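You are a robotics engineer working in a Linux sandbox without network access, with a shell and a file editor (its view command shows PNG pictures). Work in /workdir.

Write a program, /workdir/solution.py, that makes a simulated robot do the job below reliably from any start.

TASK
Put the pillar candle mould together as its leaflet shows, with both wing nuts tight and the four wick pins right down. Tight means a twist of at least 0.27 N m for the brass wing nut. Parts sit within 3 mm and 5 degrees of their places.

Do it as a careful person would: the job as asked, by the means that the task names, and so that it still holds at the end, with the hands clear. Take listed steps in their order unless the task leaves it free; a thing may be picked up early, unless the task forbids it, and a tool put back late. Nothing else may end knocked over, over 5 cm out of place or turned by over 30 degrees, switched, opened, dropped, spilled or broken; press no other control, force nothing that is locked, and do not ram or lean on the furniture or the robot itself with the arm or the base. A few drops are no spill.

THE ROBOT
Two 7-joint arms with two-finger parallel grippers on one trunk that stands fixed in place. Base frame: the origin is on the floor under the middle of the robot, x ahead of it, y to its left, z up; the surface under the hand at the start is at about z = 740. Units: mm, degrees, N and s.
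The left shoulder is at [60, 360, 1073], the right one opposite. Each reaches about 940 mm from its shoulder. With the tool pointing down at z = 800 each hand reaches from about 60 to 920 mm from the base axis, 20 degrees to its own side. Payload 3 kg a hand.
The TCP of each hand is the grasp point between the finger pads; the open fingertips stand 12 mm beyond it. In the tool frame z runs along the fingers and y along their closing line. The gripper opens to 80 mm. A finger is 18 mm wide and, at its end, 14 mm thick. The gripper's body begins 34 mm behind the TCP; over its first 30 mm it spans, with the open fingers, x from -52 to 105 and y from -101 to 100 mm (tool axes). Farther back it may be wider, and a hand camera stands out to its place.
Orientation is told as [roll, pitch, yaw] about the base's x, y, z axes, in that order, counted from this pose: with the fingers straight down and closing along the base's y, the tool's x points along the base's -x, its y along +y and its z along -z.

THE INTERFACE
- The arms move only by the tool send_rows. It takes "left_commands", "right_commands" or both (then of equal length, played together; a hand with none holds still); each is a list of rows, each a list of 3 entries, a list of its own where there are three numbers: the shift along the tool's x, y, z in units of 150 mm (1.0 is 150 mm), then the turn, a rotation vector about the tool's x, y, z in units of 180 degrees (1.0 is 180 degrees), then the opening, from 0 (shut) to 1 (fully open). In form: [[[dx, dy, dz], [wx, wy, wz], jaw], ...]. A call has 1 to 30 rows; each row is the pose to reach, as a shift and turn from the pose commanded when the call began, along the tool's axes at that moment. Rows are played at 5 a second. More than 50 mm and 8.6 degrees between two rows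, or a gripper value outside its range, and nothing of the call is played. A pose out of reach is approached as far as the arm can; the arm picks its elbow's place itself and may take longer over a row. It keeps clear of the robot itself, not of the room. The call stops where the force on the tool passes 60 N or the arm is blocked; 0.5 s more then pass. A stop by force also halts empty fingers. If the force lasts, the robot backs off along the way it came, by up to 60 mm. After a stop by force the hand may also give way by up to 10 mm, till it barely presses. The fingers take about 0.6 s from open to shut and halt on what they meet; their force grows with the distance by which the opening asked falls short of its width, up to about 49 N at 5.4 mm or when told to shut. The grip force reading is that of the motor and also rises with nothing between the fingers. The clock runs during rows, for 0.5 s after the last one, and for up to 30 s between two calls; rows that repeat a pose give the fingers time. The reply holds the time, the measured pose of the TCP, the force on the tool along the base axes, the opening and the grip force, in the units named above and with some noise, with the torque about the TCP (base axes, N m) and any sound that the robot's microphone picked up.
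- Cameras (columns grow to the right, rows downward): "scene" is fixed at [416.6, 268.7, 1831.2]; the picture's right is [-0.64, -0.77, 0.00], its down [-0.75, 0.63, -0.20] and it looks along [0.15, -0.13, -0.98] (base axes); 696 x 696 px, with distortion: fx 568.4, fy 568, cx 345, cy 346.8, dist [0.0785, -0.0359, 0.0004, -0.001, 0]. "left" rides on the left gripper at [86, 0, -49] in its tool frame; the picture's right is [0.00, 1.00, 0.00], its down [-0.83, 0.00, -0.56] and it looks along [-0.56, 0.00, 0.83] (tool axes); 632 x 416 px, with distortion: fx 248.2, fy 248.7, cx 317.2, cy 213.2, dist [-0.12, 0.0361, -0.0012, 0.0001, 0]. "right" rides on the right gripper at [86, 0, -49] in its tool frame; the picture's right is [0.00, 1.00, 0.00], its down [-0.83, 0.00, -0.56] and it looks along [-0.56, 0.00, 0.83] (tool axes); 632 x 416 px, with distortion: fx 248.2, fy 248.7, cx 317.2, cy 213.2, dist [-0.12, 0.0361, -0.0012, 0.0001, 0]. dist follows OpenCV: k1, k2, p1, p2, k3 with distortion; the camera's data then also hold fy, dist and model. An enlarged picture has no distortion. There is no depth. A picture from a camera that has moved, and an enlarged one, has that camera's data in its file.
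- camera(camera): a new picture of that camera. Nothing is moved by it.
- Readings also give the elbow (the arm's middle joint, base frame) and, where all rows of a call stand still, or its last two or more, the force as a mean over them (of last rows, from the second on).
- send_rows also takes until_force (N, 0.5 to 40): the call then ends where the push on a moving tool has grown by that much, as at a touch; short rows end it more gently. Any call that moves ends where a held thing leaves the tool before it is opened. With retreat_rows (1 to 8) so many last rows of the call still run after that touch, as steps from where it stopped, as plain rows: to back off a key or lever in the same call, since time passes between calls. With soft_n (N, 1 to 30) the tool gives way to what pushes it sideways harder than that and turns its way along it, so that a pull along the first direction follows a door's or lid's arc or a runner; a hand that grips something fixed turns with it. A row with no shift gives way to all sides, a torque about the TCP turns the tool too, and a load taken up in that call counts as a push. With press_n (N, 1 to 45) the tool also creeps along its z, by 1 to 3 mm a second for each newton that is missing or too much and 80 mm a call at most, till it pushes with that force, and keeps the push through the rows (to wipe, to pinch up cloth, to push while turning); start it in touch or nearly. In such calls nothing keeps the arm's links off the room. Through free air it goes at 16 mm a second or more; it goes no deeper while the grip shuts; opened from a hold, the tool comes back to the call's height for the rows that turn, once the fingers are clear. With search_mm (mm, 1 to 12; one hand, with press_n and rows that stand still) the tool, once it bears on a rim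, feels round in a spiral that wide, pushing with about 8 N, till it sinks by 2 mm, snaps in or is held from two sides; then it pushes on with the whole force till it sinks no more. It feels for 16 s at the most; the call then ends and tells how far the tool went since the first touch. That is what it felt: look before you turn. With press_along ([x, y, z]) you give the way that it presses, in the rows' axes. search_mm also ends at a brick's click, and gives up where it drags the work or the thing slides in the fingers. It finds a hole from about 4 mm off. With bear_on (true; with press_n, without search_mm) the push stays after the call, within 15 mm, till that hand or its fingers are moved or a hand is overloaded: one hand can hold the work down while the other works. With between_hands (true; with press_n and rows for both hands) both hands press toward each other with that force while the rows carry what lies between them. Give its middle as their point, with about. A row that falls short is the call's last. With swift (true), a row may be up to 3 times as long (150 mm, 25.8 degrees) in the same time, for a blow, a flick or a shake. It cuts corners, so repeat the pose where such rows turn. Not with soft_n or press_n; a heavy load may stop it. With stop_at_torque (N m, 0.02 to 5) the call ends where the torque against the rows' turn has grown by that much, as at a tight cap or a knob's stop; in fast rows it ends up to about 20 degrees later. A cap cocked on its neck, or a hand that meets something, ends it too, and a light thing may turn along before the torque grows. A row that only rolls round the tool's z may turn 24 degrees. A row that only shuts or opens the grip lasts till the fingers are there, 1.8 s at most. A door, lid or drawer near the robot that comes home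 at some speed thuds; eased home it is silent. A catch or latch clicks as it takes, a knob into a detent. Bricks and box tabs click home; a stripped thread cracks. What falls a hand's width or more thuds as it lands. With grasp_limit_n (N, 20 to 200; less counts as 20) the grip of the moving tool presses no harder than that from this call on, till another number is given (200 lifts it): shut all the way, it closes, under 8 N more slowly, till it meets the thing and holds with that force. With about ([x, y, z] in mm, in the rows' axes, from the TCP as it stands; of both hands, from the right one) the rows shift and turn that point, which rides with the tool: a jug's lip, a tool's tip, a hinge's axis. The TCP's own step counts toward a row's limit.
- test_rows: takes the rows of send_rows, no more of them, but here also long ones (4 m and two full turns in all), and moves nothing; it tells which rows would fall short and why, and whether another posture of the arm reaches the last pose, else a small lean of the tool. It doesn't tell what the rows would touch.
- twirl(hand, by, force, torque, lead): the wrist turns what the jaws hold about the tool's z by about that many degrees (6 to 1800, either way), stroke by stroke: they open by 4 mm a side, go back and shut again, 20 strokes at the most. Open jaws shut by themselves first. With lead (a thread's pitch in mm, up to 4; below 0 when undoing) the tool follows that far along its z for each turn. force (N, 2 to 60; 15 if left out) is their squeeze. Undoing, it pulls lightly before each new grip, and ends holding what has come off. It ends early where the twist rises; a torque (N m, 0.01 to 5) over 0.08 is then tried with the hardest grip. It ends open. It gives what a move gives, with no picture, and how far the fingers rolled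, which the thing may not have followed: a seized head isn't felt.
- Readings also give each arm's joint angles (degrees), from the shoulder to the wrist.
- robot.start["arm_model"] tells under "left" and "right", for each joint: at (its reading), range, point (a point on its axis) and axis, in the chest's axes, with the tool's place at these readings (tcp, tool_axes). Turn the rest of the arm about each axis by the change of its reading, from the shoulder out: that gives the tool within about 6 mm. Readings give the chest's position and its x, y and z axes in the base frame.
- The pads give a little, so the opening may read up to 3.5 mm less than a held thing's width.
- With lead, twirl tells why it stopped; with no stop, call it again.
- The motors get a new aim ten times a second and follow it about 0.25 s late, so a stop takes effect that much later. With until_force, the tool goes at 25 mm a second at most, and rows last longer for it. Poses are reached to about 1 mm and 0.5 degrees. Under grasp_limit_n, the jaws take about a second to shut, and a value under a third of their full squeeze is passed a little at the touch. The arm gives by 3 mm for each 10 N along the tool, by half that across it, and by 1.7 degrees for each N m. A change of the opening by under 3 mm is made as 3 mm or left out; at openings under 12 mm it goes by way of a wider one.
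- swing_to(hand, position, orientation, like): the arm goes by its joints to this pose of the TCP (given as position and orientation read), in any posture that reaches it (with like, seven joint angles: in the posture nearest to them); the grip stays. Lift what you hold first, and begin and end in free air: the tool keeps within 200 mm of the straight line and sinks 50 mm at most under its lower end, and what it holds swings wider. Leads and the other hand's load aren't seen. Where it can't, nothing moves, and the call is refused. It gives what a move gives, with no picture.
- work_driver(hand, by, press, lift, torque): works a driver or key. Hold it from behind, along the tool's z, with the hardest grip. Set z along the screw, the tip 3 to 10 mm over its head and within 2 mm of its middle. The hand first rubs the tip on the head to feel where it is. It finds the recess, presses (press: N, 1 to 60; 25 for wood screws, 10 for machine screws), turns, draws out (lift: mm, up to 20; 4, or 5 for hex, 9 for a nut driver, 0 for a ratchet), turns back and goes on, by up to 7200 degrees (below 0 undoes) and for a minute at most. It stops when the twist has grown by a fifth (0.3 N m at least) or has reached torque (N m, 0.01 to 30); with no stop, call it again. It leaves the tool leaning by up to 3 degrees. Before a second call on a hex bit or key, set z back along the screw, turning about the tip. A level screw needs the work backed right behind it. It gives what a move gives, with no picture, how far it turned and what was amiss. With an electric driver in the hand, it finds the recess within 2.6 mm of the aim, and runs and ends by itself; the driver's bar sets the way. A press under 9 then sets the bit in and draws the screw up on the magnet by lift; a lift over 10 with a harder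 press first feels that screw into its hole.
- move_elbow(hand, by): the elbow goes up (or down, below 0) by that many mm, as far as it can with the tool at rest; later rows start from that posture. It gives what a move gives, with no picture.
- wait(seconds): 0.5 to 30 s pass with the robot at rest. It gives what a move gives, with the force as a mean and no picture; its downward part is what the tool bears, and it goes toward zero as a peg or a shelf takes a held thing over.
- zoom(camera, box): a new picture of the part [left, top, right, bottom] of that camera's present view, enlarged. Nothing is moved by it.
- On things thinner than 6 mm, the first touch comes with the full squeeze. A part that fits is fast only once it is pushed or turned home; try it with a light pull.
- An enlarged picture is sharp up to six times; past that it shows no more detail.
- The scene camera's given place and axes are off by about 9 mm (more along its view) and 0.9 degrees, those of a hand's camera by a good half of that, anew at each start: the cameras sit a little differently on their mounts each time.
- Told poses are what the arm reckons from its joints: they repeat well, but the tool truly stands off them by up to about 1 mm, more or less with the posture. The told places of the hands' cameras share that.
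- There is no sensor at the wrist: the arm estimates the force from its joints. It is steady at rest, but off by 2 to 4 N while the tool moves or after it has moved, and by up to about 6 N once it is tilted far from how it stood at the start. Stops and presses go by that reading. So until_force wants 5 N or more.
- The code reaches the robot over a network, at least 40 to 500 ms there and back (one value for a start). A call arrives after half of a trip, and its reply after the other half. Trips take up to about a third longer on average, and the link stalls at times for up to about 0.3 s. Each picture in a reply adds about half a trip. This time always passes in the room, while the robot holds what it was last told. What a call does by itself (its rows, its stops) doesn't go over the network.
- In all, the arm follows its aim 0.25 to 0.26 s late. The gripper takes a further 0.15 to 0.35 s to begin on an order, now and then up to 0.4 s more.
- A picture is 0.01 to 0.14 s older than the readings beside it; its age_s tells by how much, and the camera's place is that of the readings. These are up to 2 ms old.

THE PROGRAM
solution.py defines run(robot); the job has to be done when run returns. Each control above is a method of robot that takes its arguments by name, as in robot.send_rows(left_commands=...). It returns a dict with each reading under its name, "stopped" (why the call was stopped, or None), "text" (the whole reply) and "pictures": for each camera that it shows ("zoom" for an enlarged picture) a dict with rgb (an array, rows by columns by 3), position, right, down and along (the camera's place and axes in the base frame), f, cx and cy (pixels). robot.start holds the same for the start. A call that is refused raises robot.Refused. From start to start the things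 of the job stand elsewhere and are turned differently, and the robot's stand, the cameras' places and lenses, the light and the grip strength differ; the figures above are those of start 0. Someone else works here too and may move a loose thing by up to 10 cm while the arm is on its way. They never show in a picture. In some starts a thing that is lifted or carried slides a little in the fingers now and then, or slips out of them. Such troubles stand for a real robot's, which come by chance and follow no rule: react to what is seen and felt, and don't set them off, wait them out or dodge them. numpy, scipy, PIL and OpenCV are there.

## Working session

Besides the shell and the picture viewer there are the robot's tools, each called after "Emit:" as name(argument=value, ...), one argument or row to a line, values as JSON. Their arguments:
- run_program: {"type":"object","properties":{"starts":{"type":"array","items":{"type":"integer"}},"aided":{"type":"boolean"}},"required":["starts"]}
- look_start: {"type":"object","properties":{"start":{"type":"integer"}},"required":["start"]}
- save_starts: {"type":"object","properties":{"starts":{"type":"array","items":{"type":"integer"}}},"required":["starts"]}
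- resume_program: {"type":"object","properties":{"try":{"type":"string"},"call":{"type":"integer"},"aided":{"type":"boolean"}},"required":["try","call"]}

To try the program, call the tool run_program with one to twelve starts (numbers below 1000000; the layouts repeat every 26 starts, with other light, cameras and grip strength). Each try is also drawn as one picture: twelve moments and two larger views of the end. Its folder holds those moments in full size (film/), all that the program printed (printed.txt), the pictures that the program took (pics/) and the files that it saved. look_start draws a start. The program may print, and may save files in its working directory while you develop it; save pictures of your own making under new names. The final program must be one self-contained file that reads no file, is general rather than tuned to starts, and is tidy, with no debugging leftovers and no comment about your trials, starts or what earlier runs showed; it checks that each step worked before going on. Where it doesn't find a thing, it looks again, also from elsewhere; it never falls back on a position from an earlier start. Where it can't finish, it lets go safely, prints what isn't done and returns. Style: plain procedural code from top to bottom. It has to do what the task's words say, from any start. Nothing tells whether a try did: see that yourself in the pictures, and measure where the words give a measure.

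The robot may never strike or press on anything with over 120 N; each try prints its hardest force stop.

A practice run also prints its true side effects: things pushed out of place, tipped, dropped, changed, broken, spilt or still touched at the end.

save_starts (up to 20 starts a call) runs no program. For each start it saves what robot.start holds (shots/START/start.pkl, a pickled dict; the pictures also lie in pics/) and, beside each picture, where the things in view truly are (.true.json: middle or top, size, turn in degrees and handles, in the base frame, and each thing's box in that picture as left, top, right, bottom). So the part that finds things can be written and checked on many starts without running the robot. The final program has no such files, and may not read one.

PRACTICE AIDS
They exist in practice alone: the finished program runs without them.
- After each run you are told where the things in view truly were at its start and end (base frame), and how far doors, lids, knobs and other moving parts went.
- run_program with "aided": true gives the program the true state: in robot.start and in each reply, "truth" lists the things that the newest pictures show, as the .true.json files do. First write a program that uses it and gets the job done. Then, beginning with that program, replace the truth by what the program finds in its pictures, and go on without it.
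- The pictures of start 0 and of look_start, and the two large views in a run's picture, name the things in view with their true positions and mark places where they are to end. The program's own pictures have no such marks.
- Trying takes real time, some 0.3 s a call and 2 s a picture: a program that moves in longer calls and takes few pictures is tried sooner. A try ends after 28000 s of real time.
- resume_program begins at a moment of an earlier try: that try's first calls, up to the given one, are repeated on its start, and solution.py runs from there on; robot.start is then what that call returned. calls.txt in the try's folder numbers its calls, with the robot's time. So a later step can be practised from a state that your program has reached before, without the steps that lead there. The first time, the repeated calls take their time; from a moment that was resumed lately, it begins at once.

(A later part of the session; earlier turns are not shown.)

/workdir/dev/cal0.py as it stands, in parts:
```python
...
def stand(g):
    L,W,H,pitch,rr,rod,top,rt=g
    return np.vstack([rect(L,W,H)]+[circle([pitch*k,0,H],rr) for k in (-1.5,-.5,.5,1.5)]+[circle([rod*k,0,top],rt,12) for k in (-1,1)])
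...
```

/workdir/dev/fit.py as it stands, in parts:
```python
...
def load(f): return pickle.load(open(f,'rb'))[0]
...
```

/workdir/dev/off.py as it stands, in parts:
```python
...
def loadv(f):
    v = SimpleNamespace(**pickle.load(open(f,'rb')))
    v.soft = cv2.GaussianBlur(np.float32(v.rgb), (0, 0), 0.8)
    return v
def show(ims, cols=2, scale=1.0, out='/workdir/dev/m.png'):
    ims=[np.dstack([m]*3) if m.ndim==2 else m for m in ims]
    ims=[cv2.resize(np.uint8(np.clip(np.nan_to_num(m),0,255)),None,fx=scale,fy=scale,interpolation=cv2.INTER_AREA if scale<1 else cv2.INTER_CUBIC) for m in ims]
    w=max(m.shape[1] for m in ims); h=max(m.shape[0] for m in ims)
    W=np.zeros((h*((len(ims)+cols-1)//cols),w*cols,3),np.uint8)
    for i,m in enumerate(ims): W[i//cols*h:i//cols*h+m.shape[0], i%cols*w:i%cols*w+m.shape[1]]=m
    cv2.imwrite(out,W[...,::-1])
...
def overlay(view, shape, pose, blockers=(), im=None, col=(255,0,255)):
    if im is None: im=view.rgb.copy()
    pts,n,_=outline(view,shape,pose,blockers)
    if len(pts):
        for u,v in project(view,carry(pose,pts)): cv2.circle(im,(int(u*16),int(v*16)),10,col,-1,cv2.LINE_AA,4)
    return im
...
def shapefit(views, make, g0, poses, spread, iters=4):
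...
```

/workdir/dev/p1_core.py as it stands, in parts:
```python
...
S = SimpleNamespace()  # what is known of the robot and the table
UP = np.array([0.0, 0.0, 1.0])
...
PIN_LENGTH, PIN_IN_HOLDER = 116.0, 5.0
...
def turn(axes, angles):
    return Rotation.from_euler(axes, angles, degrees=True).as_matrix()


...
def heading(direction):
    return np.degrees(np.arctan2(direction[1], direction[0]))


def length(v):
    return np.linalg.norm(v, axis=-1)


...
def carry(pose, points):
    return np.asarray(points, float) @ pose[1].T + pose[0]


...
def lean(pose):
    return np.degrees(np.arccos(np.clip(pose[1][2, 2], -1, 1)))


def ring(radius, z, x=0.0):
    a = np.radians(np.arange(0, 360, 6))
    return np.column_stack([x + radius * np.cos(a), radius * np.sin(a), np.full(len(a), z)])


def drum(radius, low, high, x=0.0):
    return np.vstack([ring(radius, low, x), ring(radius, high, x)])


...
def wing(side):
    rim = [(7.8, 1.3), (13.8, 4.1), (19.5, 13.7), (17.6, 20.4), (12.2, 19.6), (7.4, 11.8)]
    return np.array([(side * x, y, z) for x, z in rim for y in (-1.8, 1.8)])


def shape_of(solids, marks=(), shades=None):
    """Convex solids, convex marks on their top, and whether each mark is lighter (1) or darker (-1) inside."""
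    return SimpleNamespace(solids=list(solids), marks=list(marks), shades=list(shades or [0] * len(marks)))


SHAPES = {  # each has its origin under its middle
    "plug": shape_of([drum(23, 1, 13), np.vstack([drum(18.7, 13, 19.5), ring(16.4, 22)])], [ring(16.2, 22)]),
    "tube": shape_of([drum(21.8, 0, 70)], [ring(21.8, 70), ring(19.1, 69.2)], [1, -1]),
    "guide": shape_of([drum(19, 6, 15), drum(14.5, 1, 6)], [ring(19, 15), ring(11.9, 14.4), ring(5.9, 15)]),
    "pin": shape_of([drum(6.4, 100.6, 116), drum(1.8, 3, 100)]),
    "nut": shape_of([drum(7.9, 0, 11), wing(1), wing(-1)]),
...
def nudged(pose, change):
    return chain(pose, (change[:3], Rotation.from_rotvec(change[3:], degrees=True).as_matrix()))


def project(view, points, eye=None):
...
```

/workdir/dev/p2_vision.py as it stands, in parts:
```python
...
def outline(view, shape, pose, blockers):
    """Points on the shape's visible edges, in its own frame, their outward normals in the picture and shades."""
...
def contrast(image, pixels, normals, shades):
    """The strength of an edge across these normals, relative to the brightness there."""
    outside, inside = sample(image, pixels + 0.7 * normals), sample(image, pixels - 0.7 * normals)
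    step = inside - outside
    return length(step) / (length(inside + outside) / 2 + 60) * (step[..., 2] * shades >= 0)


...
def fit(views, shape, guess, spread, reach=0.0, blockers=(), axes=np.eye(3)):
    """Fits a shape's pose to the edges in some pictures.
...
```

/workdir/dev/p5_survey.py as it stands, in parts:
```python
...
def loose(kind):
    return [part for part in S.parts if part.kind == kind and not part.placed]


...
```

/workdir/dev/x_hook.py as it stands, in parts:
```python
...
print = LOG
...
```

```bash
cd /workdir/dev && cat p6_handle.py x_hook.py x_run_plugs.py off.py fv.py
```

```text
# ---------------------------------------------------------------- picking and placing

GRIP_HEIGHT = {"plug": 18.5, "tube": 58.0, "guide": 19.5, "pin": 115.0, "nut": 15.0}  # of the TCP over the part's foot
WIDTH = {"plug": 46.0, "tube": 43.0, "guide": 37.5, "pin": 13.0, "nut": 39.0}


def extent(part):
    return carry(part.pose, np.vstack(solids_of(part.kind)))


def sight(part, view, spread, reach, axes=np.eye(3)):
    """Fits a part's pose to a picture. Returns whether the part is there."""
    blockers = rods(S.stand) + [piece for piece in silhouettes(part) if in_front(view, piece, part)]
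    shape = SHAPES[part.kind]
    if part.kind == "plug" and part.held is not None:  # the rubber squashes
        scale = (1, (reading(part.hand, "opening") + 1.5) / WIDTH["plug"], 1)
        shape = shape_of([solid * scale for solid in shape.solids], [mark * scale for mark in shape.marks])
    pose, quality, _ = fit([view], shape, part.pose, spread, reach, blockers, axes)
    if quality > 0.6:
        part.pose = pose
    return quality > 0.6


def in_front(view, piece, part):
    return length(piece - view.eye[0]).min() < length(extent(part) - view.eye[0]).min()


def check_load(part, view):
    """Measures how a part lies in the fingers."""
    part.pose = chain(view.tool, part.held)
    if not sight(part, view, (3, 0.4, 1.5, 0.4, 2, 1), 6, view.tool[1]):
        raise Trouble("the " + part.kind + " is not seen in the fingers")
    part.held = chain(inverse(view.tool), part.pose)


def grips(part, hands, tilts):
    position = part.pose[0] + GRIP_HEIGHT[part.kind] * UP
    for hand in hands:
        for tilt in tilts:
            for yaw in yaws(hand, position):
                outward = -np.sign(tilt) * np.cos(np.radians(yaw - bearing(hand, position)))
                if abs(tilt) <= 20 or outward > 0.3:
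                    yield hand, position, (yaw, tilt, 0), 4 * (tilt != 0) + abs(tilt) / 10 + 8 * (hand == "right")


def pick(part, hands=("left", "right"), tilts=(0, 10, -10, 20, -20, 30, 40, 48)):
    opening = WIDTH[part.kind] + 14
    options = ranked(grips(part, hands, tilts), opening, part)
    if not options:
        raise Trouble("there is no room to grip the " + part.kind)
    grip = options[0]
    hand, before = grip.hand, part.pose[0]
    S.jaw[hand] = opening
    travel(hand, grip.position + 75 * UP, grip.attitude)
    if not sight(part, look(hand, extent(part), 30), (5, 5, 0.2, 0.1, 0.1, 1), 12):
        raise Trouble("the " + part.kind + " is not where it was")
    position = grip.position + part.pose[0] - before
    go(hand, position + 40 * UP)
    go(hand, position, step=8, until_force=10)
    width = set_jaws(hand, 0)
    if not -5 - 13 * (part.kind == "plug") < width - WIDTH[part.kind] < 3:
        raise Trouble("the grip on the " + part.kind + " failed")
    shift, axes = chain(inverse(tool_pose(hand)), upright(part.pose[0], grip.attitude[0]))
    part.hand, part.held = hand, (shift * (1, 0, 1), axes)
    go(hand, position + 30 * UP, step=15)
    check_load(part, look(hand, carry(tool_pose(hand), carry(part.held, np.vstack(solids_of(part.kind)))), 12))
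    return grip


def carrying(part, place, yaw):
    """The tool's position and attitude that stand a held part upright at a place."""
    x, y, z = part.held[1][:, 2]
    attitude = vec(yaw, heading((np.hypot(y, z), x)), heading((-z, -y)))
    return place - frame(attitude) @ part.held[0], attitude


def let_go(part, extra=10):
    hand = part.hand
    part.pose = chain(tool_pose(hand), part.held)
    set_jaws(hand, WIDTH[part.kind] + extra)
    part.held = None
    go(hand, S.at[hand] + 60 * UP, step=20)


def best_yaw(part, place):
    options = ((part.hand, *carrying(part, place + 3 * UP, yaw), 0) for yaw in yaws(part.hand, place, 6))
    options = ranked(options, WIDTH[part.kind] + 10)
    if not options:
        raise Trouble("there is no room to put the " + part.kind + " down")
    return options[0]


def relay(part):
    """Stands a held part on a free spot that the left hand reaches from straight above."""
    around, hand = obstacles(), part.hand
    spots = block(np.arange(420, 640, 20), np.arange(-100, 520, 20), (S.table,))
    room = np.array([gaps(spot[None], around).min() for spot in spots]).clip(None, 90)
    worth = room - length(spots - part.pose[0]) / 50 - (length((spots - SHOULDER[hand])[:, :2]) - 720).clip(0)
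    place = spots[worth.argmax()]
    pose = best_yaw(part, place)
    travel(hand, pose.position + 25 * UP, pose.attitude)
    check_load(part, look(hand))
    position, attitude = carrying(part, place, pose.attitude[0])
    go(hand, position + 8 * UP, attitude)
    go(hand, position - 0.8 * UP, step=4)
    let_go(part)
    part.pose = upright([*part.pose[0][:2], S.table])


def fetch(part):
    """Takes a part into the left hand from straight above, by way of a free spot if need be."""
    grip = pick(part)
    if grip.hand != "left" or grip.attitude[1] != 0:
        relay(part)
        pick(part, ["left"], [0])


def sight_stand(view):
    pose, quality, _ = fit([view], SHAPES["stand"], S.stand, (1.5, 1.5, 0.05, 0.02, 0.02, 0.4), 4,
                           rods(S.stand) + silhouettes())
    if quality < 0.6:
        raise Trouble("the stand is not where it was")
    S.stand = pose


def seat_plug(plug, seat):
    fetch(plug)
    pose = best_yaw(plug, carry(S.stand, (seat, 0, SEAT_FLOOR)))
    travel("left", pose.position + 45 * UP, pose.attitude)
    view = look("left", np.vstack([carry(tool_pose("left"), plug.held[0])[None], carry(S.stand, ring(24, STAND_TOP, seat))]), 40)
    check_load(plug, view)
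    sight_stand(view)
    position, attitude = carrying(plug, carry(S.stand, (seat, 0, SEAT_FLOOR)), pose.attitude[0])
    go("left", position + 8 * UP, attitude)
    go("left", position - 2.5 * UP, step=3)
    print("plug depth", (reading("left", "position") - position), reading("left", "contact_force"))
    let_go(plug)
    plug.placed = True
    plug.pose = upright(carry(S.stand, (seat, 0, SEAT_FLOOR)))
    sight(plug, look("left", extent(plug), 25), (2, 2, 0.2, 0.1, 0.1, 1), 3)
    print("plug at", carry(inverse(S.stand), plug.pose[0]))


def seat_tube(tube, plug):
    fetch(tube)
    pose = best_yaw(tube, plug.pose[0] + PLUG_FLANGE * UP)
    travel("left", pose.position + 60 * UP, pose.attitude)
    check_load(tube, look("left"))
    sight(plug, look("left", extent(plug), 25), (2, 2, 0.2, 0.1, 0.1, 1), 3)
    position, attitude = carrying(tube, plug.pose[0] + PLUG_FLANGE * UP, pose.attitude[0])
    go("left", position + 14 * UP, attitude)
    for z in (8, 5, 2, -1, -3, -6):
        go("left", position + z * UP, step=3)
        print("tube depth", z, (reading("left", "position") - position), reading("left", "contact_force"))
    let_go(tube)
    tube.placed = True


import pickle, time
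np.set_printoptions(suppress=True, linewidth=200, precision=2)
_n = [0]
def dump(view, name=None):
    d = dict(vars(view)); d.pop('soft'); d.pop('tone', None)
    pickle.dump(d, open((name or 'v%03d' % view.n) + '.pkl', 'wb'))
_look = look
def look(*a, **k):
    v = _look(*a, **k); v.n = _n[0]; _n[0] += 1; dump(v); return v
def info(hand='left'):
    return f"p{reading(hand,'position')} a{tool_attitude(hand)} F{reading(hand,'contact_force')} T{reading(hand,'torque')} o{reading(hand,'opening')} g{reading(hand,'gripper_force')} t{S.reply['clock']}"
def save_state(name):
    d = {k: v for k, v in vars(S).items() if k not in ('robot', 'reply')}
    pickle.dump(d, open(name + '.state', 'wb'))
_fit = fit
_names = {id(v): k for k, v in SHAPES.items()}
def fit(views, shape, guess, spread, reach=0.0, blockers=(), axes=np.eye(3)):
    pose, q, m = _fit(views, shape, guess, spread, reach, blockers, axes)
    if S.parts:
        d = (pose[0] - guess[0]) @ axes; r = Rotation.from_matrix(pose[1] @ guess[1].T).as_rotvec(degrees=True) @ axes
        LOG(f"  fit {_names.get(id(shape))} v{views[0].n} q{q:.2f} n{sum(len(x[1]) for x in m)} d{d} r{r}")
        for v in views:
            pickle.dump((_names.get(id(shape)), guess, spread, reach, list(blockers), axes, pose, q, shape), open(f'f{v.n:03d}_{_names.get(id(shape))}_{len(_log)}.pkl', 'wb'))
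    return pose, q, m
_log = []
def LOG(*a):
    s = " ".join(map(str, a))
    _log.append(s); open('log.txt', 'a').write(s + '\n')
_send = send
def send(hand, rows, **o):
    r = _send(hand, rows, **o)
    LOG(f"    {hand[0]} {len(rows)}r e{reading(hand,'position')-S.at[hand]} {info(hand)} {o or ''} {(r or '')[:110]}")
    return r
def wrap_log(name):
    f = globals()[name]
    def g(*a, **k):
        LOG(f"{name} " + ' '.join(f"{x.kind}@{x.pose[0]}" if hasattr(x, 'kind') else str(x)[:40] for x in a)); t = time.time()
        r = f(*a, **k)
        return r
    globals()[name] = g
print = LOG
def load_state(robot, f):
    begin(robot) if 'pictures' in robot.start and 'left' in robot.start['pictures'] and 'right' in robot.start['pictures'] else None
    for k, v in pickle.load(open('/workdir/runs/' + f + '.state', 'rb')).items(): setattr(S, k, v)
    S.robot, S.reply = robot, robot.start
    if 'left_position' not in S.reply: pause()
    for h in SIDE: resync(h); S.jaw[h] = float(reading(h, 'opening'))


for n in ('pick', 'relay', 'seat_plug', 'seat_tube'): wrap_log(n)
def run(robot):
    load_state(robot, '010_start0/survey')
    plugs = sorted(loose('plug'), key=lambda p: length(p.pose[0] - S.stand[0]))
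    for p, seat in zip(plugs, SEATS):
        seat_plug(p, seat)
    save_state('plugs')
    for t, p in zip(sorted(loose('tube'), key=lambda p: length(p.pose[0] - S.stand[0])), plugs):
        seat_tube(t, p)
    travel('left', S.stand[0] + 300 * UP, (0, 0, 0)); look('left')
    save_state('tubes')
import pickle, glob, json, numpy as np, cv2
from types import SimpleNamespace
np.set_printoptions(suppress=True, linewidth=200, precision=2)
for f in sorted(glob.glob('/workdir/dev/p[0-9]_*.py')): exec(open(f).read())
def loadv(f):
    v = SimpleNamespace(**pickle.load(open(f,'rb')))
    v.soft = cv2.GaussianBlur(np.float32(v.rgb), (0, 0), 0.8)
    return v
def show(ims, cols=2, scale=1.0, out='/workdir/dev/m.png'):
    ims=[np.dstack([m]*3) if m.ndim==2 else m for m in ims]
    ims=[cv2.resize(np.uint8(np.clip(np.nan_to_num(m),0,255)),None,fx=scale,fy=scale,interpolation=cv2.INTER_AREA if scale<1 else cv2.INTER_CUBIC) for m in ims]
    w=max(m.shape[1] for m in ims); h=max(m.shape[0] for m in ims)
    W=np.zeros((h*((len(ims)+cols-1)//cols),w*cols,3),np.uint8)
    for i,m in enumerate(ims): W[i//cols*h:i//cols*h+m.shape[0], i%cols*w:i%cols*w+m.shape[1]]=m
    cv2.imwrite(out,W[...,::-1])
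def truth(s):
    T={}
    for t in json.load(open(f'/workdir/shots/{s%26}/pics/000_scene.true.json'))['things']:
        T.setdefault(t['name'].split()[-1],[]).append(t)
    return T

def overlay(view, shape, pose, blockers=(), im=None, col=(255,0,255)):
    if im is None: im=view.rgb.copy()
    pts,n,_=outline(view,shape,pose,blockers)
    if len(pts):
        for u,v in project(view,carry(pose,pts)): cv2.circle(im,(int(u*16),int(v*16)),10,col,-1,cv2.LINE_AA,4)
    return im
def setup(s):
    S.table=740.; S.wood={}; S.mount_error={'left':np.zeros(6)}
    V=[loadv(f'/workdir/runs/008_start{s}/{n}.pkl') for n in ['o0','o1','o2','o3','o4','c0','c1','c2']]
    learn_wood(V[0]); sc,st=find_bar(V[:5],'stand'); M=[]; Q=[]
    for v in V:
        p,q,m=fit([v],SHAPES['stand'],st,(10,10,10,.7,.7,3),25,rods(st)); Q.append(round(q,2))
        if q>0.5: M+=m
    st=solve_mount('left',M,st,vec(30,30,30,5)); S.table=st[0][2]; S.stand=st
    for v in V: v.eye=nudged(v.told,S.mount_error['left'])
    return V,sc,Q
def oldview(f):
    pic,r=pickle.load(open(f,'rb')); told=camera_pose(pic); m=np.load('/workdir/dev/cal0.npy')[:6]
    o=r['left_orientation']; tool=(np.array(r['left_position']), turn('xyz',o)@frame((0,0,0)))
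    v=SimpleNamespace(hand='left',lens=pic,rgb=pic['rgb'],told=told,eye=nudged(told,m),tool=tool)
    v.soft=cv2.GaussianBlur(np.float32(v.rgb),(0,0),0.8); v.hidden=cover(v,[carry(tool,p) for p in fingers(r['left_opening'])],4)
    return v
def tri(views,pix):
    return least_squares(lambda P: np.concatenate([project(v,P)[0]-p for v,p in zip(views,pix)]), [600,0,760.])
def shapefit(views, make, g0, poses, spread, iters=4):
    g=np.array(g0,float)
    for it in range(iters):
        poses=[fit(views,make(g),p,spread)[0] for p in poses]
        def cost(g):
            c=0
            for p in poses:
                for v in views:
                    pts,n=outline(v,make(g),p,()); px=project(v,carry(p,pts)); c+=np.sqrt(contrast(cv2.GaussianBlur(v.soft,(0,0),1.5 if it<2 else 0.6),px,n)).mean()
            return c
        best=cost(g)
        for st in (0.6,0.2):
            for i in range(len(g)):
                for sg in (1,-1):
                    while True:
                        h=g.copy(); h[i]+=sg*st; c=cost(h)
                        if c<=best: break
                        g,best=h,c
    return g,poses
# fv.py run scale cols fitfile-prefixes... : overlays of logged fits
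exec(open('/workdir/dev/off.py').read())
import sys
d=glob.glob(f'/workdir/runs/{sys.argv[1]}*/')[0]; ims=[]
for a in sys.argv[4:]:
    v=loadv(d+f'v{int(a):03d}.pkl'); im=v.rgb.copy(); im[v.hidden]=im[v.hidden]*0.75
    for f in sorted(glob.glob(d+f'f{int(a):03d}_*')):
        name,guess,spread,reach,bl,axes,pose,q,*sh=pickle.load(open(f,'rb'))
        shape=sh[0] if sh else SHAPES[name or 'plug']
        overlay(v,shape,pose,bl,im,(255,0,255) if q>0.6 else (255,255,0))
    ims.append(im)
show(ims,int(sys.argv[3]),float(sys.argv[2]))
```

View /workdir/start0/pics/000_left.png

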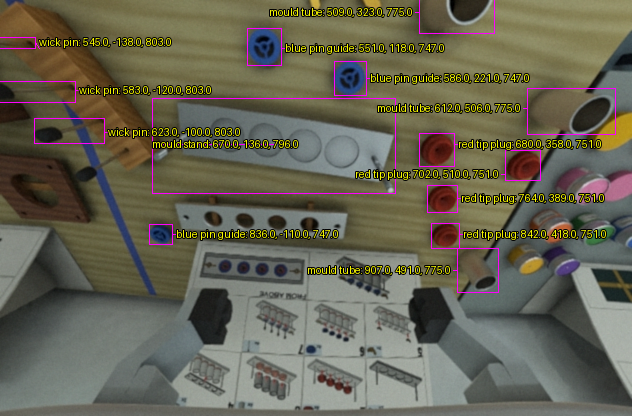

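```bash
cd /workdir && ls runs | tr '\n' ' '; ls runs/020_start0 | tr '\n' ' '; cat runs/020_start0/calls.txt | cut -c1-110 | sed -n '1,200p' | awk 'NR%1==0' | head -70; cat dev/x_run.py; nproc; free -g
```

```text
002_start1 003_start0 005_start0 006_start0 007_start0 008_start10 008_start12 008_start14 008_start26 008_start3 008_start6 009_start0 010_start0 011_start0 012_start0 013_start0 014_start0 015_start0 016_start0 017_start0 018_start0 019_start0 020_start0 calls.txt film film.png log.txt pics printed.txt solution.py survey.state v000.pkl v001.pkl v002.pkl v003.pkl v004.pkl v005.pkl v006.pkl v007.pkl v008.pkl v009.pkl v010.pkl v011.pkl v012.pkl v013.pkl v014.pkl v015.pkl v016.pkl v017.pkl v018.pkl v019.pkl v020.pkl v021.pkl v022.pkl v023.pkl v024.pkl v025.pkl v026.pkl v027.pkl v028.pkl v029.pkl v030.pkl v031.pkl v032.pkl v033.pkl v034.pkl v035.pkl v036.pkl v037.pkl v038.pkl v039.pkl v040.pkl v041.pkl 1 2.3 s send_rows
2 3.8 s send_rows
3 4.1 s camera
4 6.5 s send_rows
5 6.7 s camera
6 8.9 s send_rows
7 9.1 s camera
8 11.9 s send_rows
9 12.1 s camera
10 14.1 s send_rows
11 14.4 s camera
12 20.1 s send_rows
13 21.4 s send_rows
14 23.1 s send_rows
15 23.4 s camera
16 23.8 s zoom
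17 27.4 s send_rows
18 28.5 s send_rows
19 28.8 s camera
20 29.1 s zoom
21 32.7 s send_rows
22 33.8 s send_rows
23 34.0 s camera
24 34.4 s zoom
25 37.8 s send_rows
26 38.9 s send_rows
27 39.1 s camera
28 39.5 s zoom
29 41.8 s send_rows
30 44.9 s send_rows
31 46.1 s send_rows
32 48.2 s send_rows
33 49.6 s send_rows
34 54.6 s send_rows
35 56.4 s send_rows
36 57.9 s send_rows
37 58.1 s camera
38 58.5 s zoom
39 60.3 s send_rows
40 65.2 s send_rows
41 66.7 s send_rows
42 68.3 s send_rows
43 68.5 s camera
44 68.9 s zoom
45 70.7 s send_rows
46 79.2 s send_rows
47 80.6 s send_rows
48 81.8 s send_rows
49 82.9 s send_rows
50 83.1 s zoom
51 86.6 s send_rows
52 86.8 s zoom
53 90.3 s send_rows
54 90.5 s zoom
55 93.2 s send_rows
56 93.4 s zoom
57 98.6 s send_rows
58 101.7 s send_rows
59 103.0 s send_rows
60 103.2 s zoom
61 106.7 s send_rows
62 107.9 s send_rows
63 108.2 s zoom
64 109.4 s send_rows
65 110.6 s send_rows
66 113.9 s send_rows
67 114.1 s zoom
68 116.8 s send_rows
69 117.9 s send_rows
70 119.1 s send_rows


def run(robot):
    begin(robot)
    survey()
    print(f"{S.table} {S.stand[0]} {S.mount_error}")
    save_state('survey'); print('n', _n)
    for kind, P, h in (('plug', (680, 358), 150), ('guide', (461, 66), 70), ('tube', (398, 386), 130), ('pin', (583, -120), 165), ('nut', (495, 186), 70)):
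        part = min(loose(kind), key=lambda p: length(p.pose[0][:2] - P))
        for yaw in (-180, -90, 0, 60):
            travel('left', vec(*part.pose[0][:2], S.table + h), (yaw, 0, 0))
            v = look('left', extent(part), 8); print(kind, v.n)
    part = loose('plate')[0]
    for x, yaw, t in ((0, 0, 0), (-100, 0, 0), (100, 0, 0), (0, -90, 10), (0, 70, 10)):
        P = carry(part.pose, (x, 0, 0)); travel('left', P + (-20, 0, 160), (yaw, t, 0)); v = look('left', P[None], 60); print('plate', v.n)
2
               total        used        free      shared  buff/cache   available
Mem:               3           0           3           0           0           3
Swap:              0           0           0
```

```bash
cd /workdir/dev && cat > t7.py <<'E'
exec(open('/workdir/dev/off.py').read())
d='/workdir/runs/020_start0/'
for k,v in pickle.load(open(d+'survey.state','rb')).items(): setattr(S,k,v)
def V(a,b):
    out=[loadv(d+f'v{i:03d}.pkl') for i in range(a,b+1)]
    for v in out: v.eye=nudged(v.told,S.mount_error['left'])
    return out
print(S.table,S.stand[0],S.mount_error)
ims=[]
for kind,P,a in (('plug', (680, 358),17), ('guide', (461, 66),21), ('tube', (398, 386),25), ('pin', (583, -120),29)):
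    part = min(loose(kind), key=lambda p: length(p.pose[0][:2] - P))
    vs=V(a,a+3)
    sp=(5,5,.01,.01,.01,.01) if kind!='pin' else (5,5,3,2,2,.01)
    pose,q,m=fit(vs,SHAPES[kind],part.pose,sp,10)
    print(kind,pose[0],q,part.pose[0])
    for v in vs:
        p,q,m=fit([v],SHAPES[kind],pose,sp,3); p2,q2,m=fit([v],SHAPES[kind],pose,(5,5,5,.01,.01,.01),3)
        print('   ',p[0]-pose[0],round(q,2),' free z',p2[0]-pose[0],round(q2,2))
    ims+= [overlay(v,SHAPES[kind],pose) for v in vs[:2]]
show(ims,2,1.0)
E
python3 t7.py
```

```text
739.9 [670.06 136.88 739.9 ] {'left': array([-0.97, -1.42, -8.31, -0.03,  0.05,  0.39]), 'right': array([0., 0., 0., 0., 0., 0.])}
plug [679.76 358.89 739.9 ] 0.7671957671957672 [678.9 356.7 739.9]
    [-0.08  0.01 -0.  ] 0.79  free z [-0.19  0.01 -0.25] 0.92
    [ 0.   -0.19 -0.  ] 0.76  free z [ 0.   -0.36 -0.4 ] 0.91
    [ 0.27  0.02 -0.  ] 0.85  free z [ 0.33  0.03 -0.15] 0.89
    [-0.05  0.11 -0.  ] 0.81  free z [-0.01  0.18 -0.19] 0.87
guide [461.67  66.89 739.9 ] 0.7365269461077845 [462.34  66.45 739.9 ]
    [0.05 0.03 0.  ] 0.97  free z [0.25 0.03 0.29] 0.97
    [-0.11  0.01  0.  ] 0.98  free z [-0.11  0.33  0.46] 0.98
    [-0.09 -0.29  0.  ] 0.9  free z [-0.57 -0.3   0.72] 0.97
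    [0.07 0.06 0.  ] 0.64  free z [-0.25 -0.55  1.1 ] 0.95
tube [397.93 386.98 739.9 ] 0.8280542986425339 [398.5  386.28 739.9 ]
    [0.08 0.11 0.  ] 0.89  free z [0.39 0.12 0.43] 0.91
    [-0.13 -0.08  0.  ] 0.87  free z [-0.13  0.13  0.32] 0.88
    [ 0.12 -0.02  0.  ] 0.79  free z [-0.35 -0.06  0.7 ] 0.84
    [ 0.04 -0.09  0.  ] 0.88  free z [-0.15 -0.47  0.65] 0.86
pin [ 584.48 -117.93  744.61] 0.5504201680672269 [ 583.31 -119.26  744.9 ]
    [0.02 0.34 0.7 ] 0.62  free z [-0.32  0.   -0.34] 0.58
    [-0.02  2.69  2.95] 0.66  free z [-0.06  1.12  1.11] 0.57
    [-0.88  0.31 -1.08] 0.66  free z [-3.56 -0.03  3.38] 0.61
    [-0.23 -0.19  1.28] 0.62  free z [0.24 0.17 0.14] 0.62
```

View /workdir/dev/m.png

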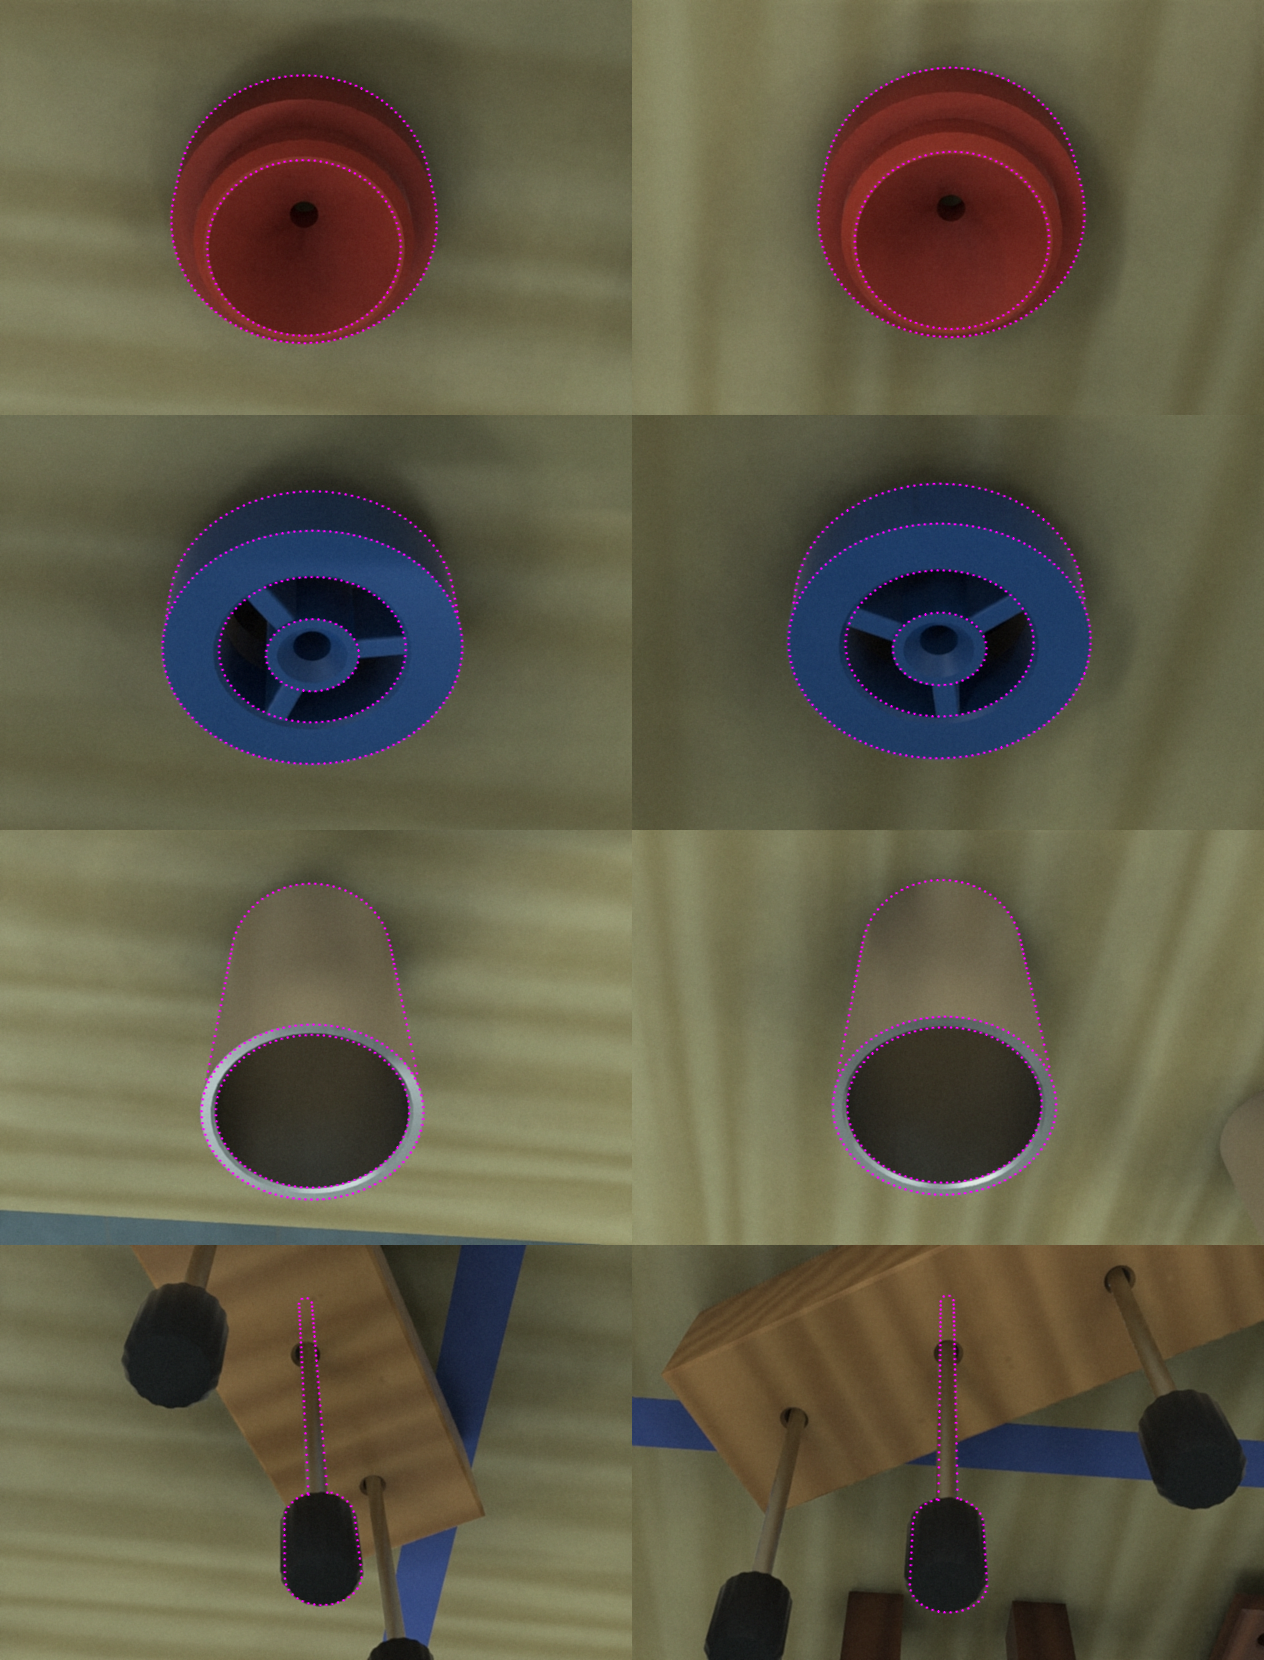

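```bash
cd /workdir/dev && python3 - <<'E'
import re
s=open('off.py').read()
s=s[:s.index('def shapefit')]+'''def shapefit(views, make, g0, poses, spread, iters=3, blockers=(), steps=(0.5,0.15)):
    g=np.array(g0,float)
    for it in range(iters):
        poses=[fit(views,make(g),p,spread,0,blockers)[0] for p in poses]
        blur=[cv2.GaussianBlur(v.soft,(0,0),1.8 if it<1 else 0.6) for v in views]
        def cost(g):
            c=0
            for p in poses:
                for v,b in zip(views,blur):
                    pts,n,sh=outline(v,make(g),p,blockers)
                    if len(pts)>5: c+=np.sqrt(contrast(b,project(v,carry(p,pts)),n,sh)).mean()
            return c
        best=cost(g)
        for st in steps:
            for i in range(len(g)):
                for sg in (1,-1):
                    while True:
                        h=g.copy(); h[i]+=sg*st; c=cost(h)
                        if c<=best: break
                        g,best=h,c
    return g,poses
def load_run(run, state='survey'):
    d=glob.glob(f'/workdir/runs/{run}*/')[0]
    for k,v in pickle.load(open(d+state+'.state','rb')).items(): setattr(S,k,v)
    def V(a,b=None):
        out=[loadv(d+f'v{i:03d}.pkl') for i in range(a,(b or a)+1)]
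        for v in out: v.eye=nudged(v.told,S.mount_error[v.hand])
        return out
    return V
'''
open('off.py','w').write(s)
E
cat > t8.py <<'E'
exec(open('/workdir/dev/off.py').read())
V=load_run('020')
part = min(loose('pin'), key=lambda p: length(p.pose[0][:2] - (583,-120)))
vs=V(29,32)
mk=lambda g: shape_of([np.vstack([drum(g[0],g[1],g[2]),ring(g[3],116),ring(g[4],g[5])]), drum(g[6],45,98)])
g,ps=shapefit(vs,mk,[7,101.5,114.5,5.5,5.5,100,2],[part.pose],(5,5,3,2,2,.01))
print(g,ps[0][0],lean(ps[0]),carry(ps[0],(0,0,116)))
ims=[overlay(v,mk(g),ps[0]) for v in vs[2:]]
for v in vs: 
    p,q,m=fit([v],mk(g),ps[0],(5,5,.01,2,2,.01),3); print(q,carry(p,(0,0,110))-carry(ps[0],(0,0,110)))
ims+=[v.rgb for v in V(33,36)]
show(ims,2,1.0)
E
python3 t8.py
```

```text
[  6.85 101.3  114.1    5.8    5.85  99.2    1.85] [ 584.43 -118.17  745.32] 1.2209090860960141 [ 583.45 -120.44  861.29]
0.845360824742268 [ 0.    0.04 -0.03]
0.898989898989899 [-0.42  0.   -0.08]
0.9247311827956989 [-0.28 -0.39 -0.02]
0.9139784946236559 [0.13 0.13 0.02]
```

View /workdir/dev/m.png

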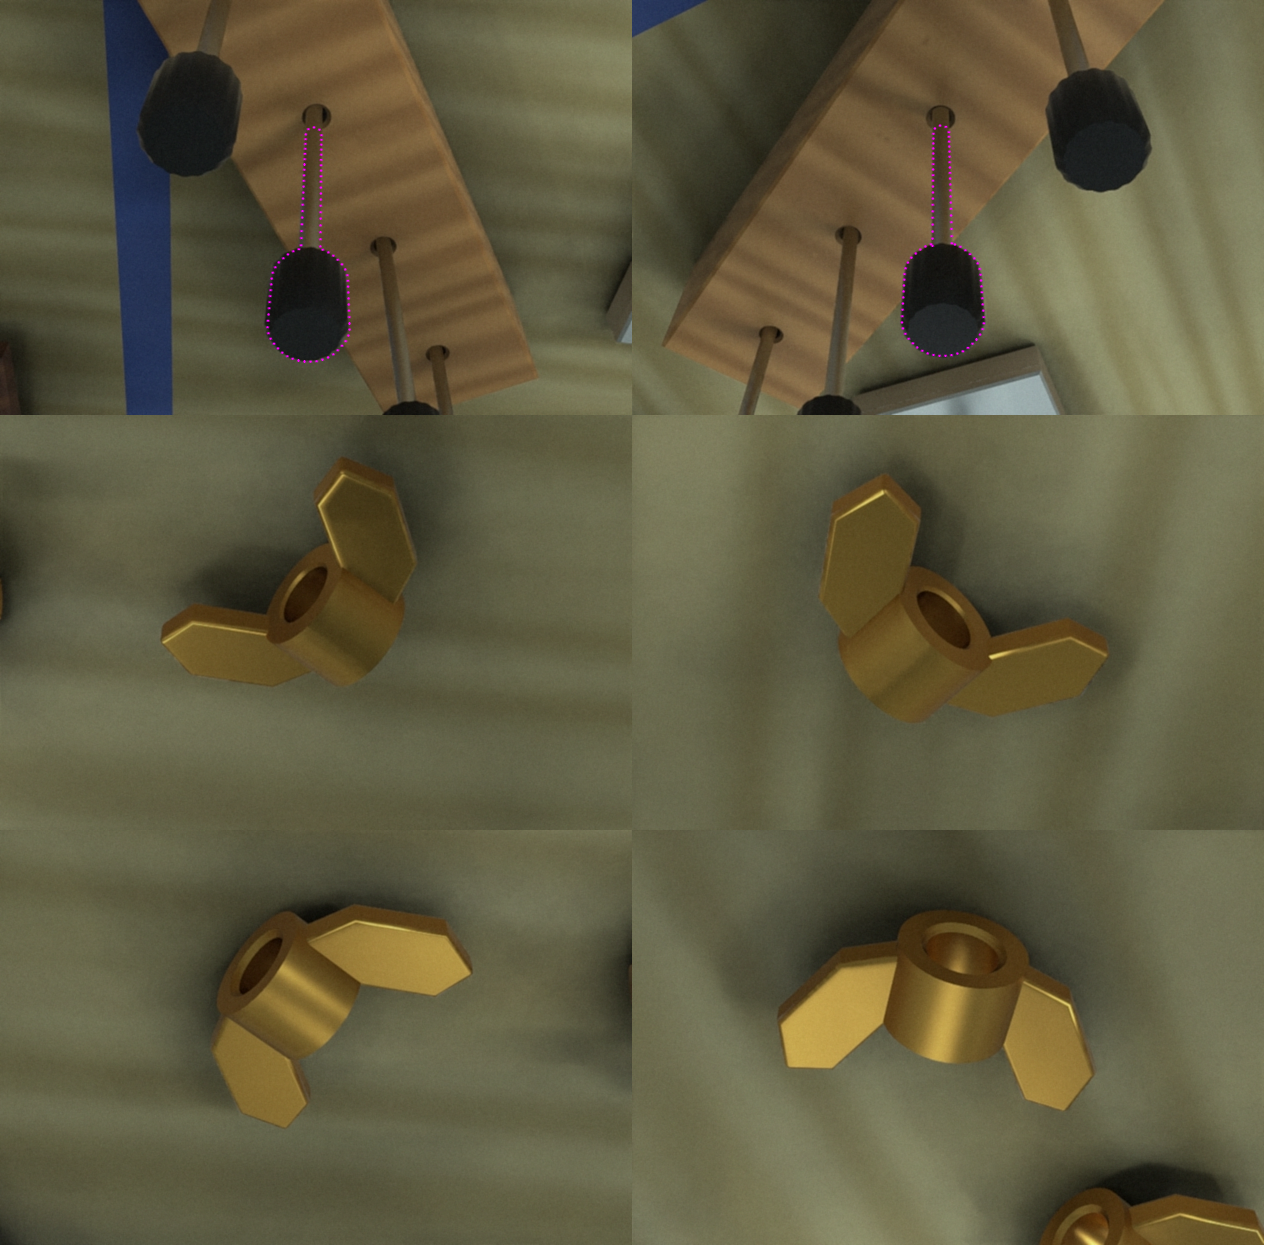

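```bash
cd /workdir/dev && cat > t9.py <<'E'
exec(open('/workdir/dev/off.py').read())
import time
V=load_run('020')
part = min(loose('nut'), key=lambda p: length(p.pose[0][:2] - (495,186)))
vs=V(33,36); c=part.pose[0]
t=time.time(); res=[]
for yaw in range(0,360,20):
    R=turn('z',yaw)@turn('x',90)
    g=(c+7.9*UP-R@(0,0,9),R)
    p,q,m=fit(vs[:1],SHAPES['nut'],g,(5,5,.1,.5,8,15),8,(),turn('z',yaw)); res.append((q,yaw,p))
print(time.time()-t,[(round(q,2),y) for q,y,p in res])
q,yaw,p=max(res,key=lambda r:r[0])
p,q,m=fit(vs,SHAPES['nut'],p,(5,5,2,5,8,15),0,(),turn('z',yaw)); print(q,p[0],p[1])
def mk(g):
    rim=g[:12].reshape(6,2)
    w=lambda s: np.array([(s*x,y,z) for x,z in rim for y in (-g[12],g[12])])
    return shape_of([drum(g[13],0,g[14]),w(1),w(-1)])
g0=np.r_[np.ravel([(7.8, 1.3), (13.8, 4.1), (19.5, 13.7), (17.6, 20.4), (12.2, 19.6), (7.4, 11.8)]),1.8,7.9,11]
g,ps=shapefit(vs,mk,g0,[p],(5,5,2,5,5,5))
print(g,ps[0])
show([overlay(v,mk(g),ps[0]) for v in vs],2,1.0)
E
python3 t9.py
```

```text
1.3989737033843994 [(np.float64(0.17), 0), (np.float64(0.25), 20), (np.float64(0.13), 40), (np.float64(0.12), 60), (np.float64(0.18), 80), (np.float64(0.15), 100), (np.float64(0.21), 120), (np.float64(0.83), 140), (np.float64(0.26), 160), (np.float64(0.25), 180), (np.float64(0.21), 200), (np.float64(0.22), 220), (np.float64(0.19), 240), (np.float64(0.21), 260), (np.float64(0.19), 280), (np.float64(0.19), 300), (np.float64(0.18), 320), (np.float64(0.19), 340)]
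0.7228070175438597 [488.34 178.96 747.8 ] [[-0.74  0.01  0.67]
 [ 0.67 -0.01  0.74]
 [ 0.01  1.   -0.  ]]
[ 7.25  1.45 13.95  4.1  19.85 14.05 17.75 20.75 12.05 19.75  7.55 11.65  1.8   7.9  11.  ] (array([488.28, 178.98, 747.8 ]), array([[-0.74,  0.01,  0.67],
       [ 0.67, -0.  ,  0.74],
       [ 0.01,  1.  , -0.01]]))
```

View /workdir/dev/m.png

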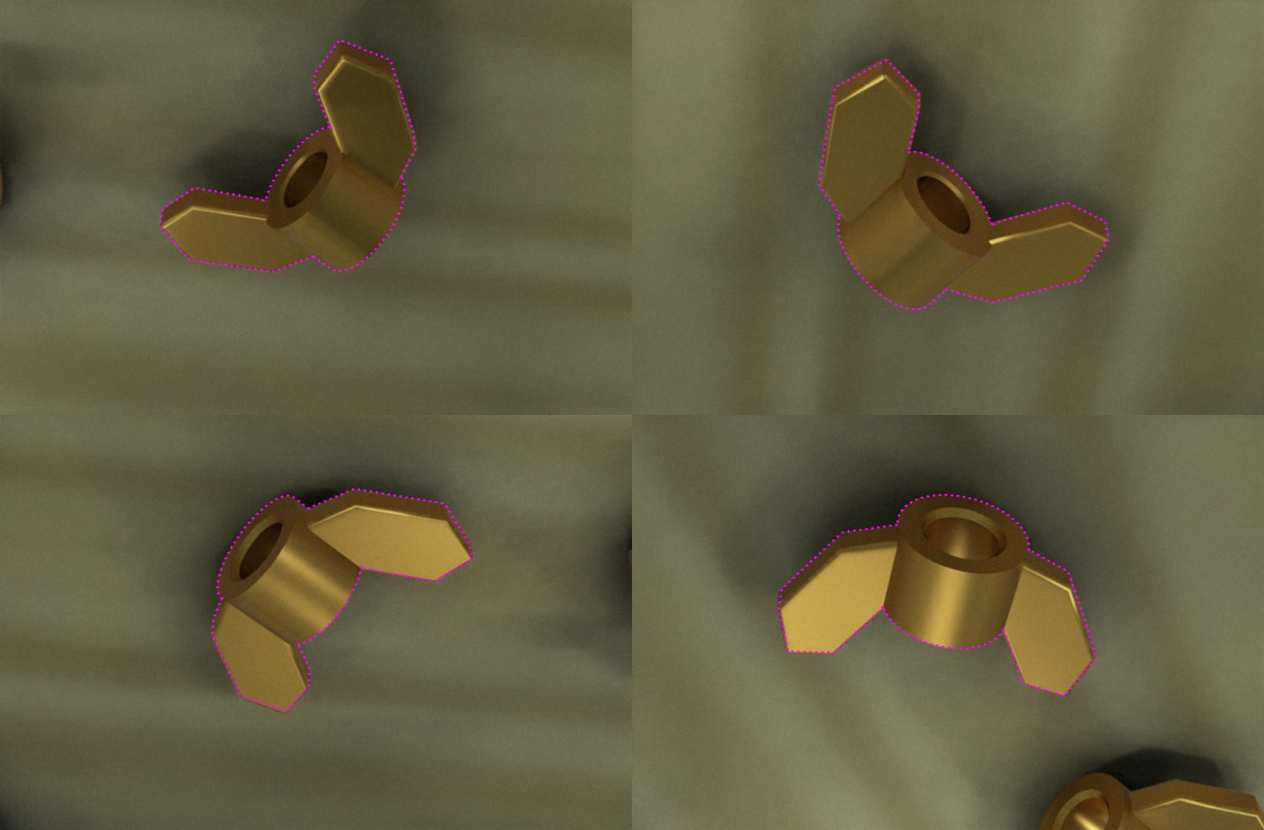

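```bash
cd /workdir/dev && python3 - <<'E'
s=open('p1_core.py').read()
s=s.replace("rim = [(7.8, 1.3), (13.8, 4.1), (19.5, 13.7), (17.6, 20.4), (12.2, 19.6), (7.4, 11.8)]","rim = [(7.3, 1.4), (13.9, 4.1), (19.8, 14.0), (17.7, 20.7), (12.1, 19.7), (7.5, 11.7)]")
s=s.replace('''"pin": shape_of([drum(6.4, 100.6, 116), drum(1.8, 3, 100)]),''','''"pin": shape_of([np.vstack([drum(6.85, 101, 114.3), drum(5.8, 99.4, PIN_LENGTH)]), drum(1.85, 3, 99)]),''')
open('p1_core.py','w').write(s)
E
cat > t10.py <<'E'
exec(open('/workdir/dev/off.py').read())
V=load_run('020')
part=loose('plate')[0]; vs=V(37,41)
p,q,m=fit(vs,SHAPES['plate'],part.pose,(5,5,3,1,1,3),10); print(q,p[0],heading(p[1][:,0]),lean(p))
for v in vs:
    p1,q,m=fit([v],SHAPES['plate'],p,(5,5,.01,.01,.01,3),3); print(q,p1[0]-p[0])
ims=[overlay(v,SHAPES['plate'],p) for v in (vs[0],vs[1],vs[3])]
ims+=[overlay(v,SHAPES['stand'],S.stand) for v in V(14)+V(15)+V(16)]
show(ims,2,1.0)
E
python3 t10.py
```

```text
0.906047516198704 [800.74  87.93 752.49] -94.24892460502751 0.46835648818132275
0.9609375 [ 0.1   0.04 -0.  ]
0.9141104294478528 [-0.18  0.1  -0.  ]
0.9127906976744186 [-0.06 -0.02  0.  ]
0.96875 [-0.02 -0.31  0.  ]
0.8857142857142857 [0.21 0.16 0.  ]
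```

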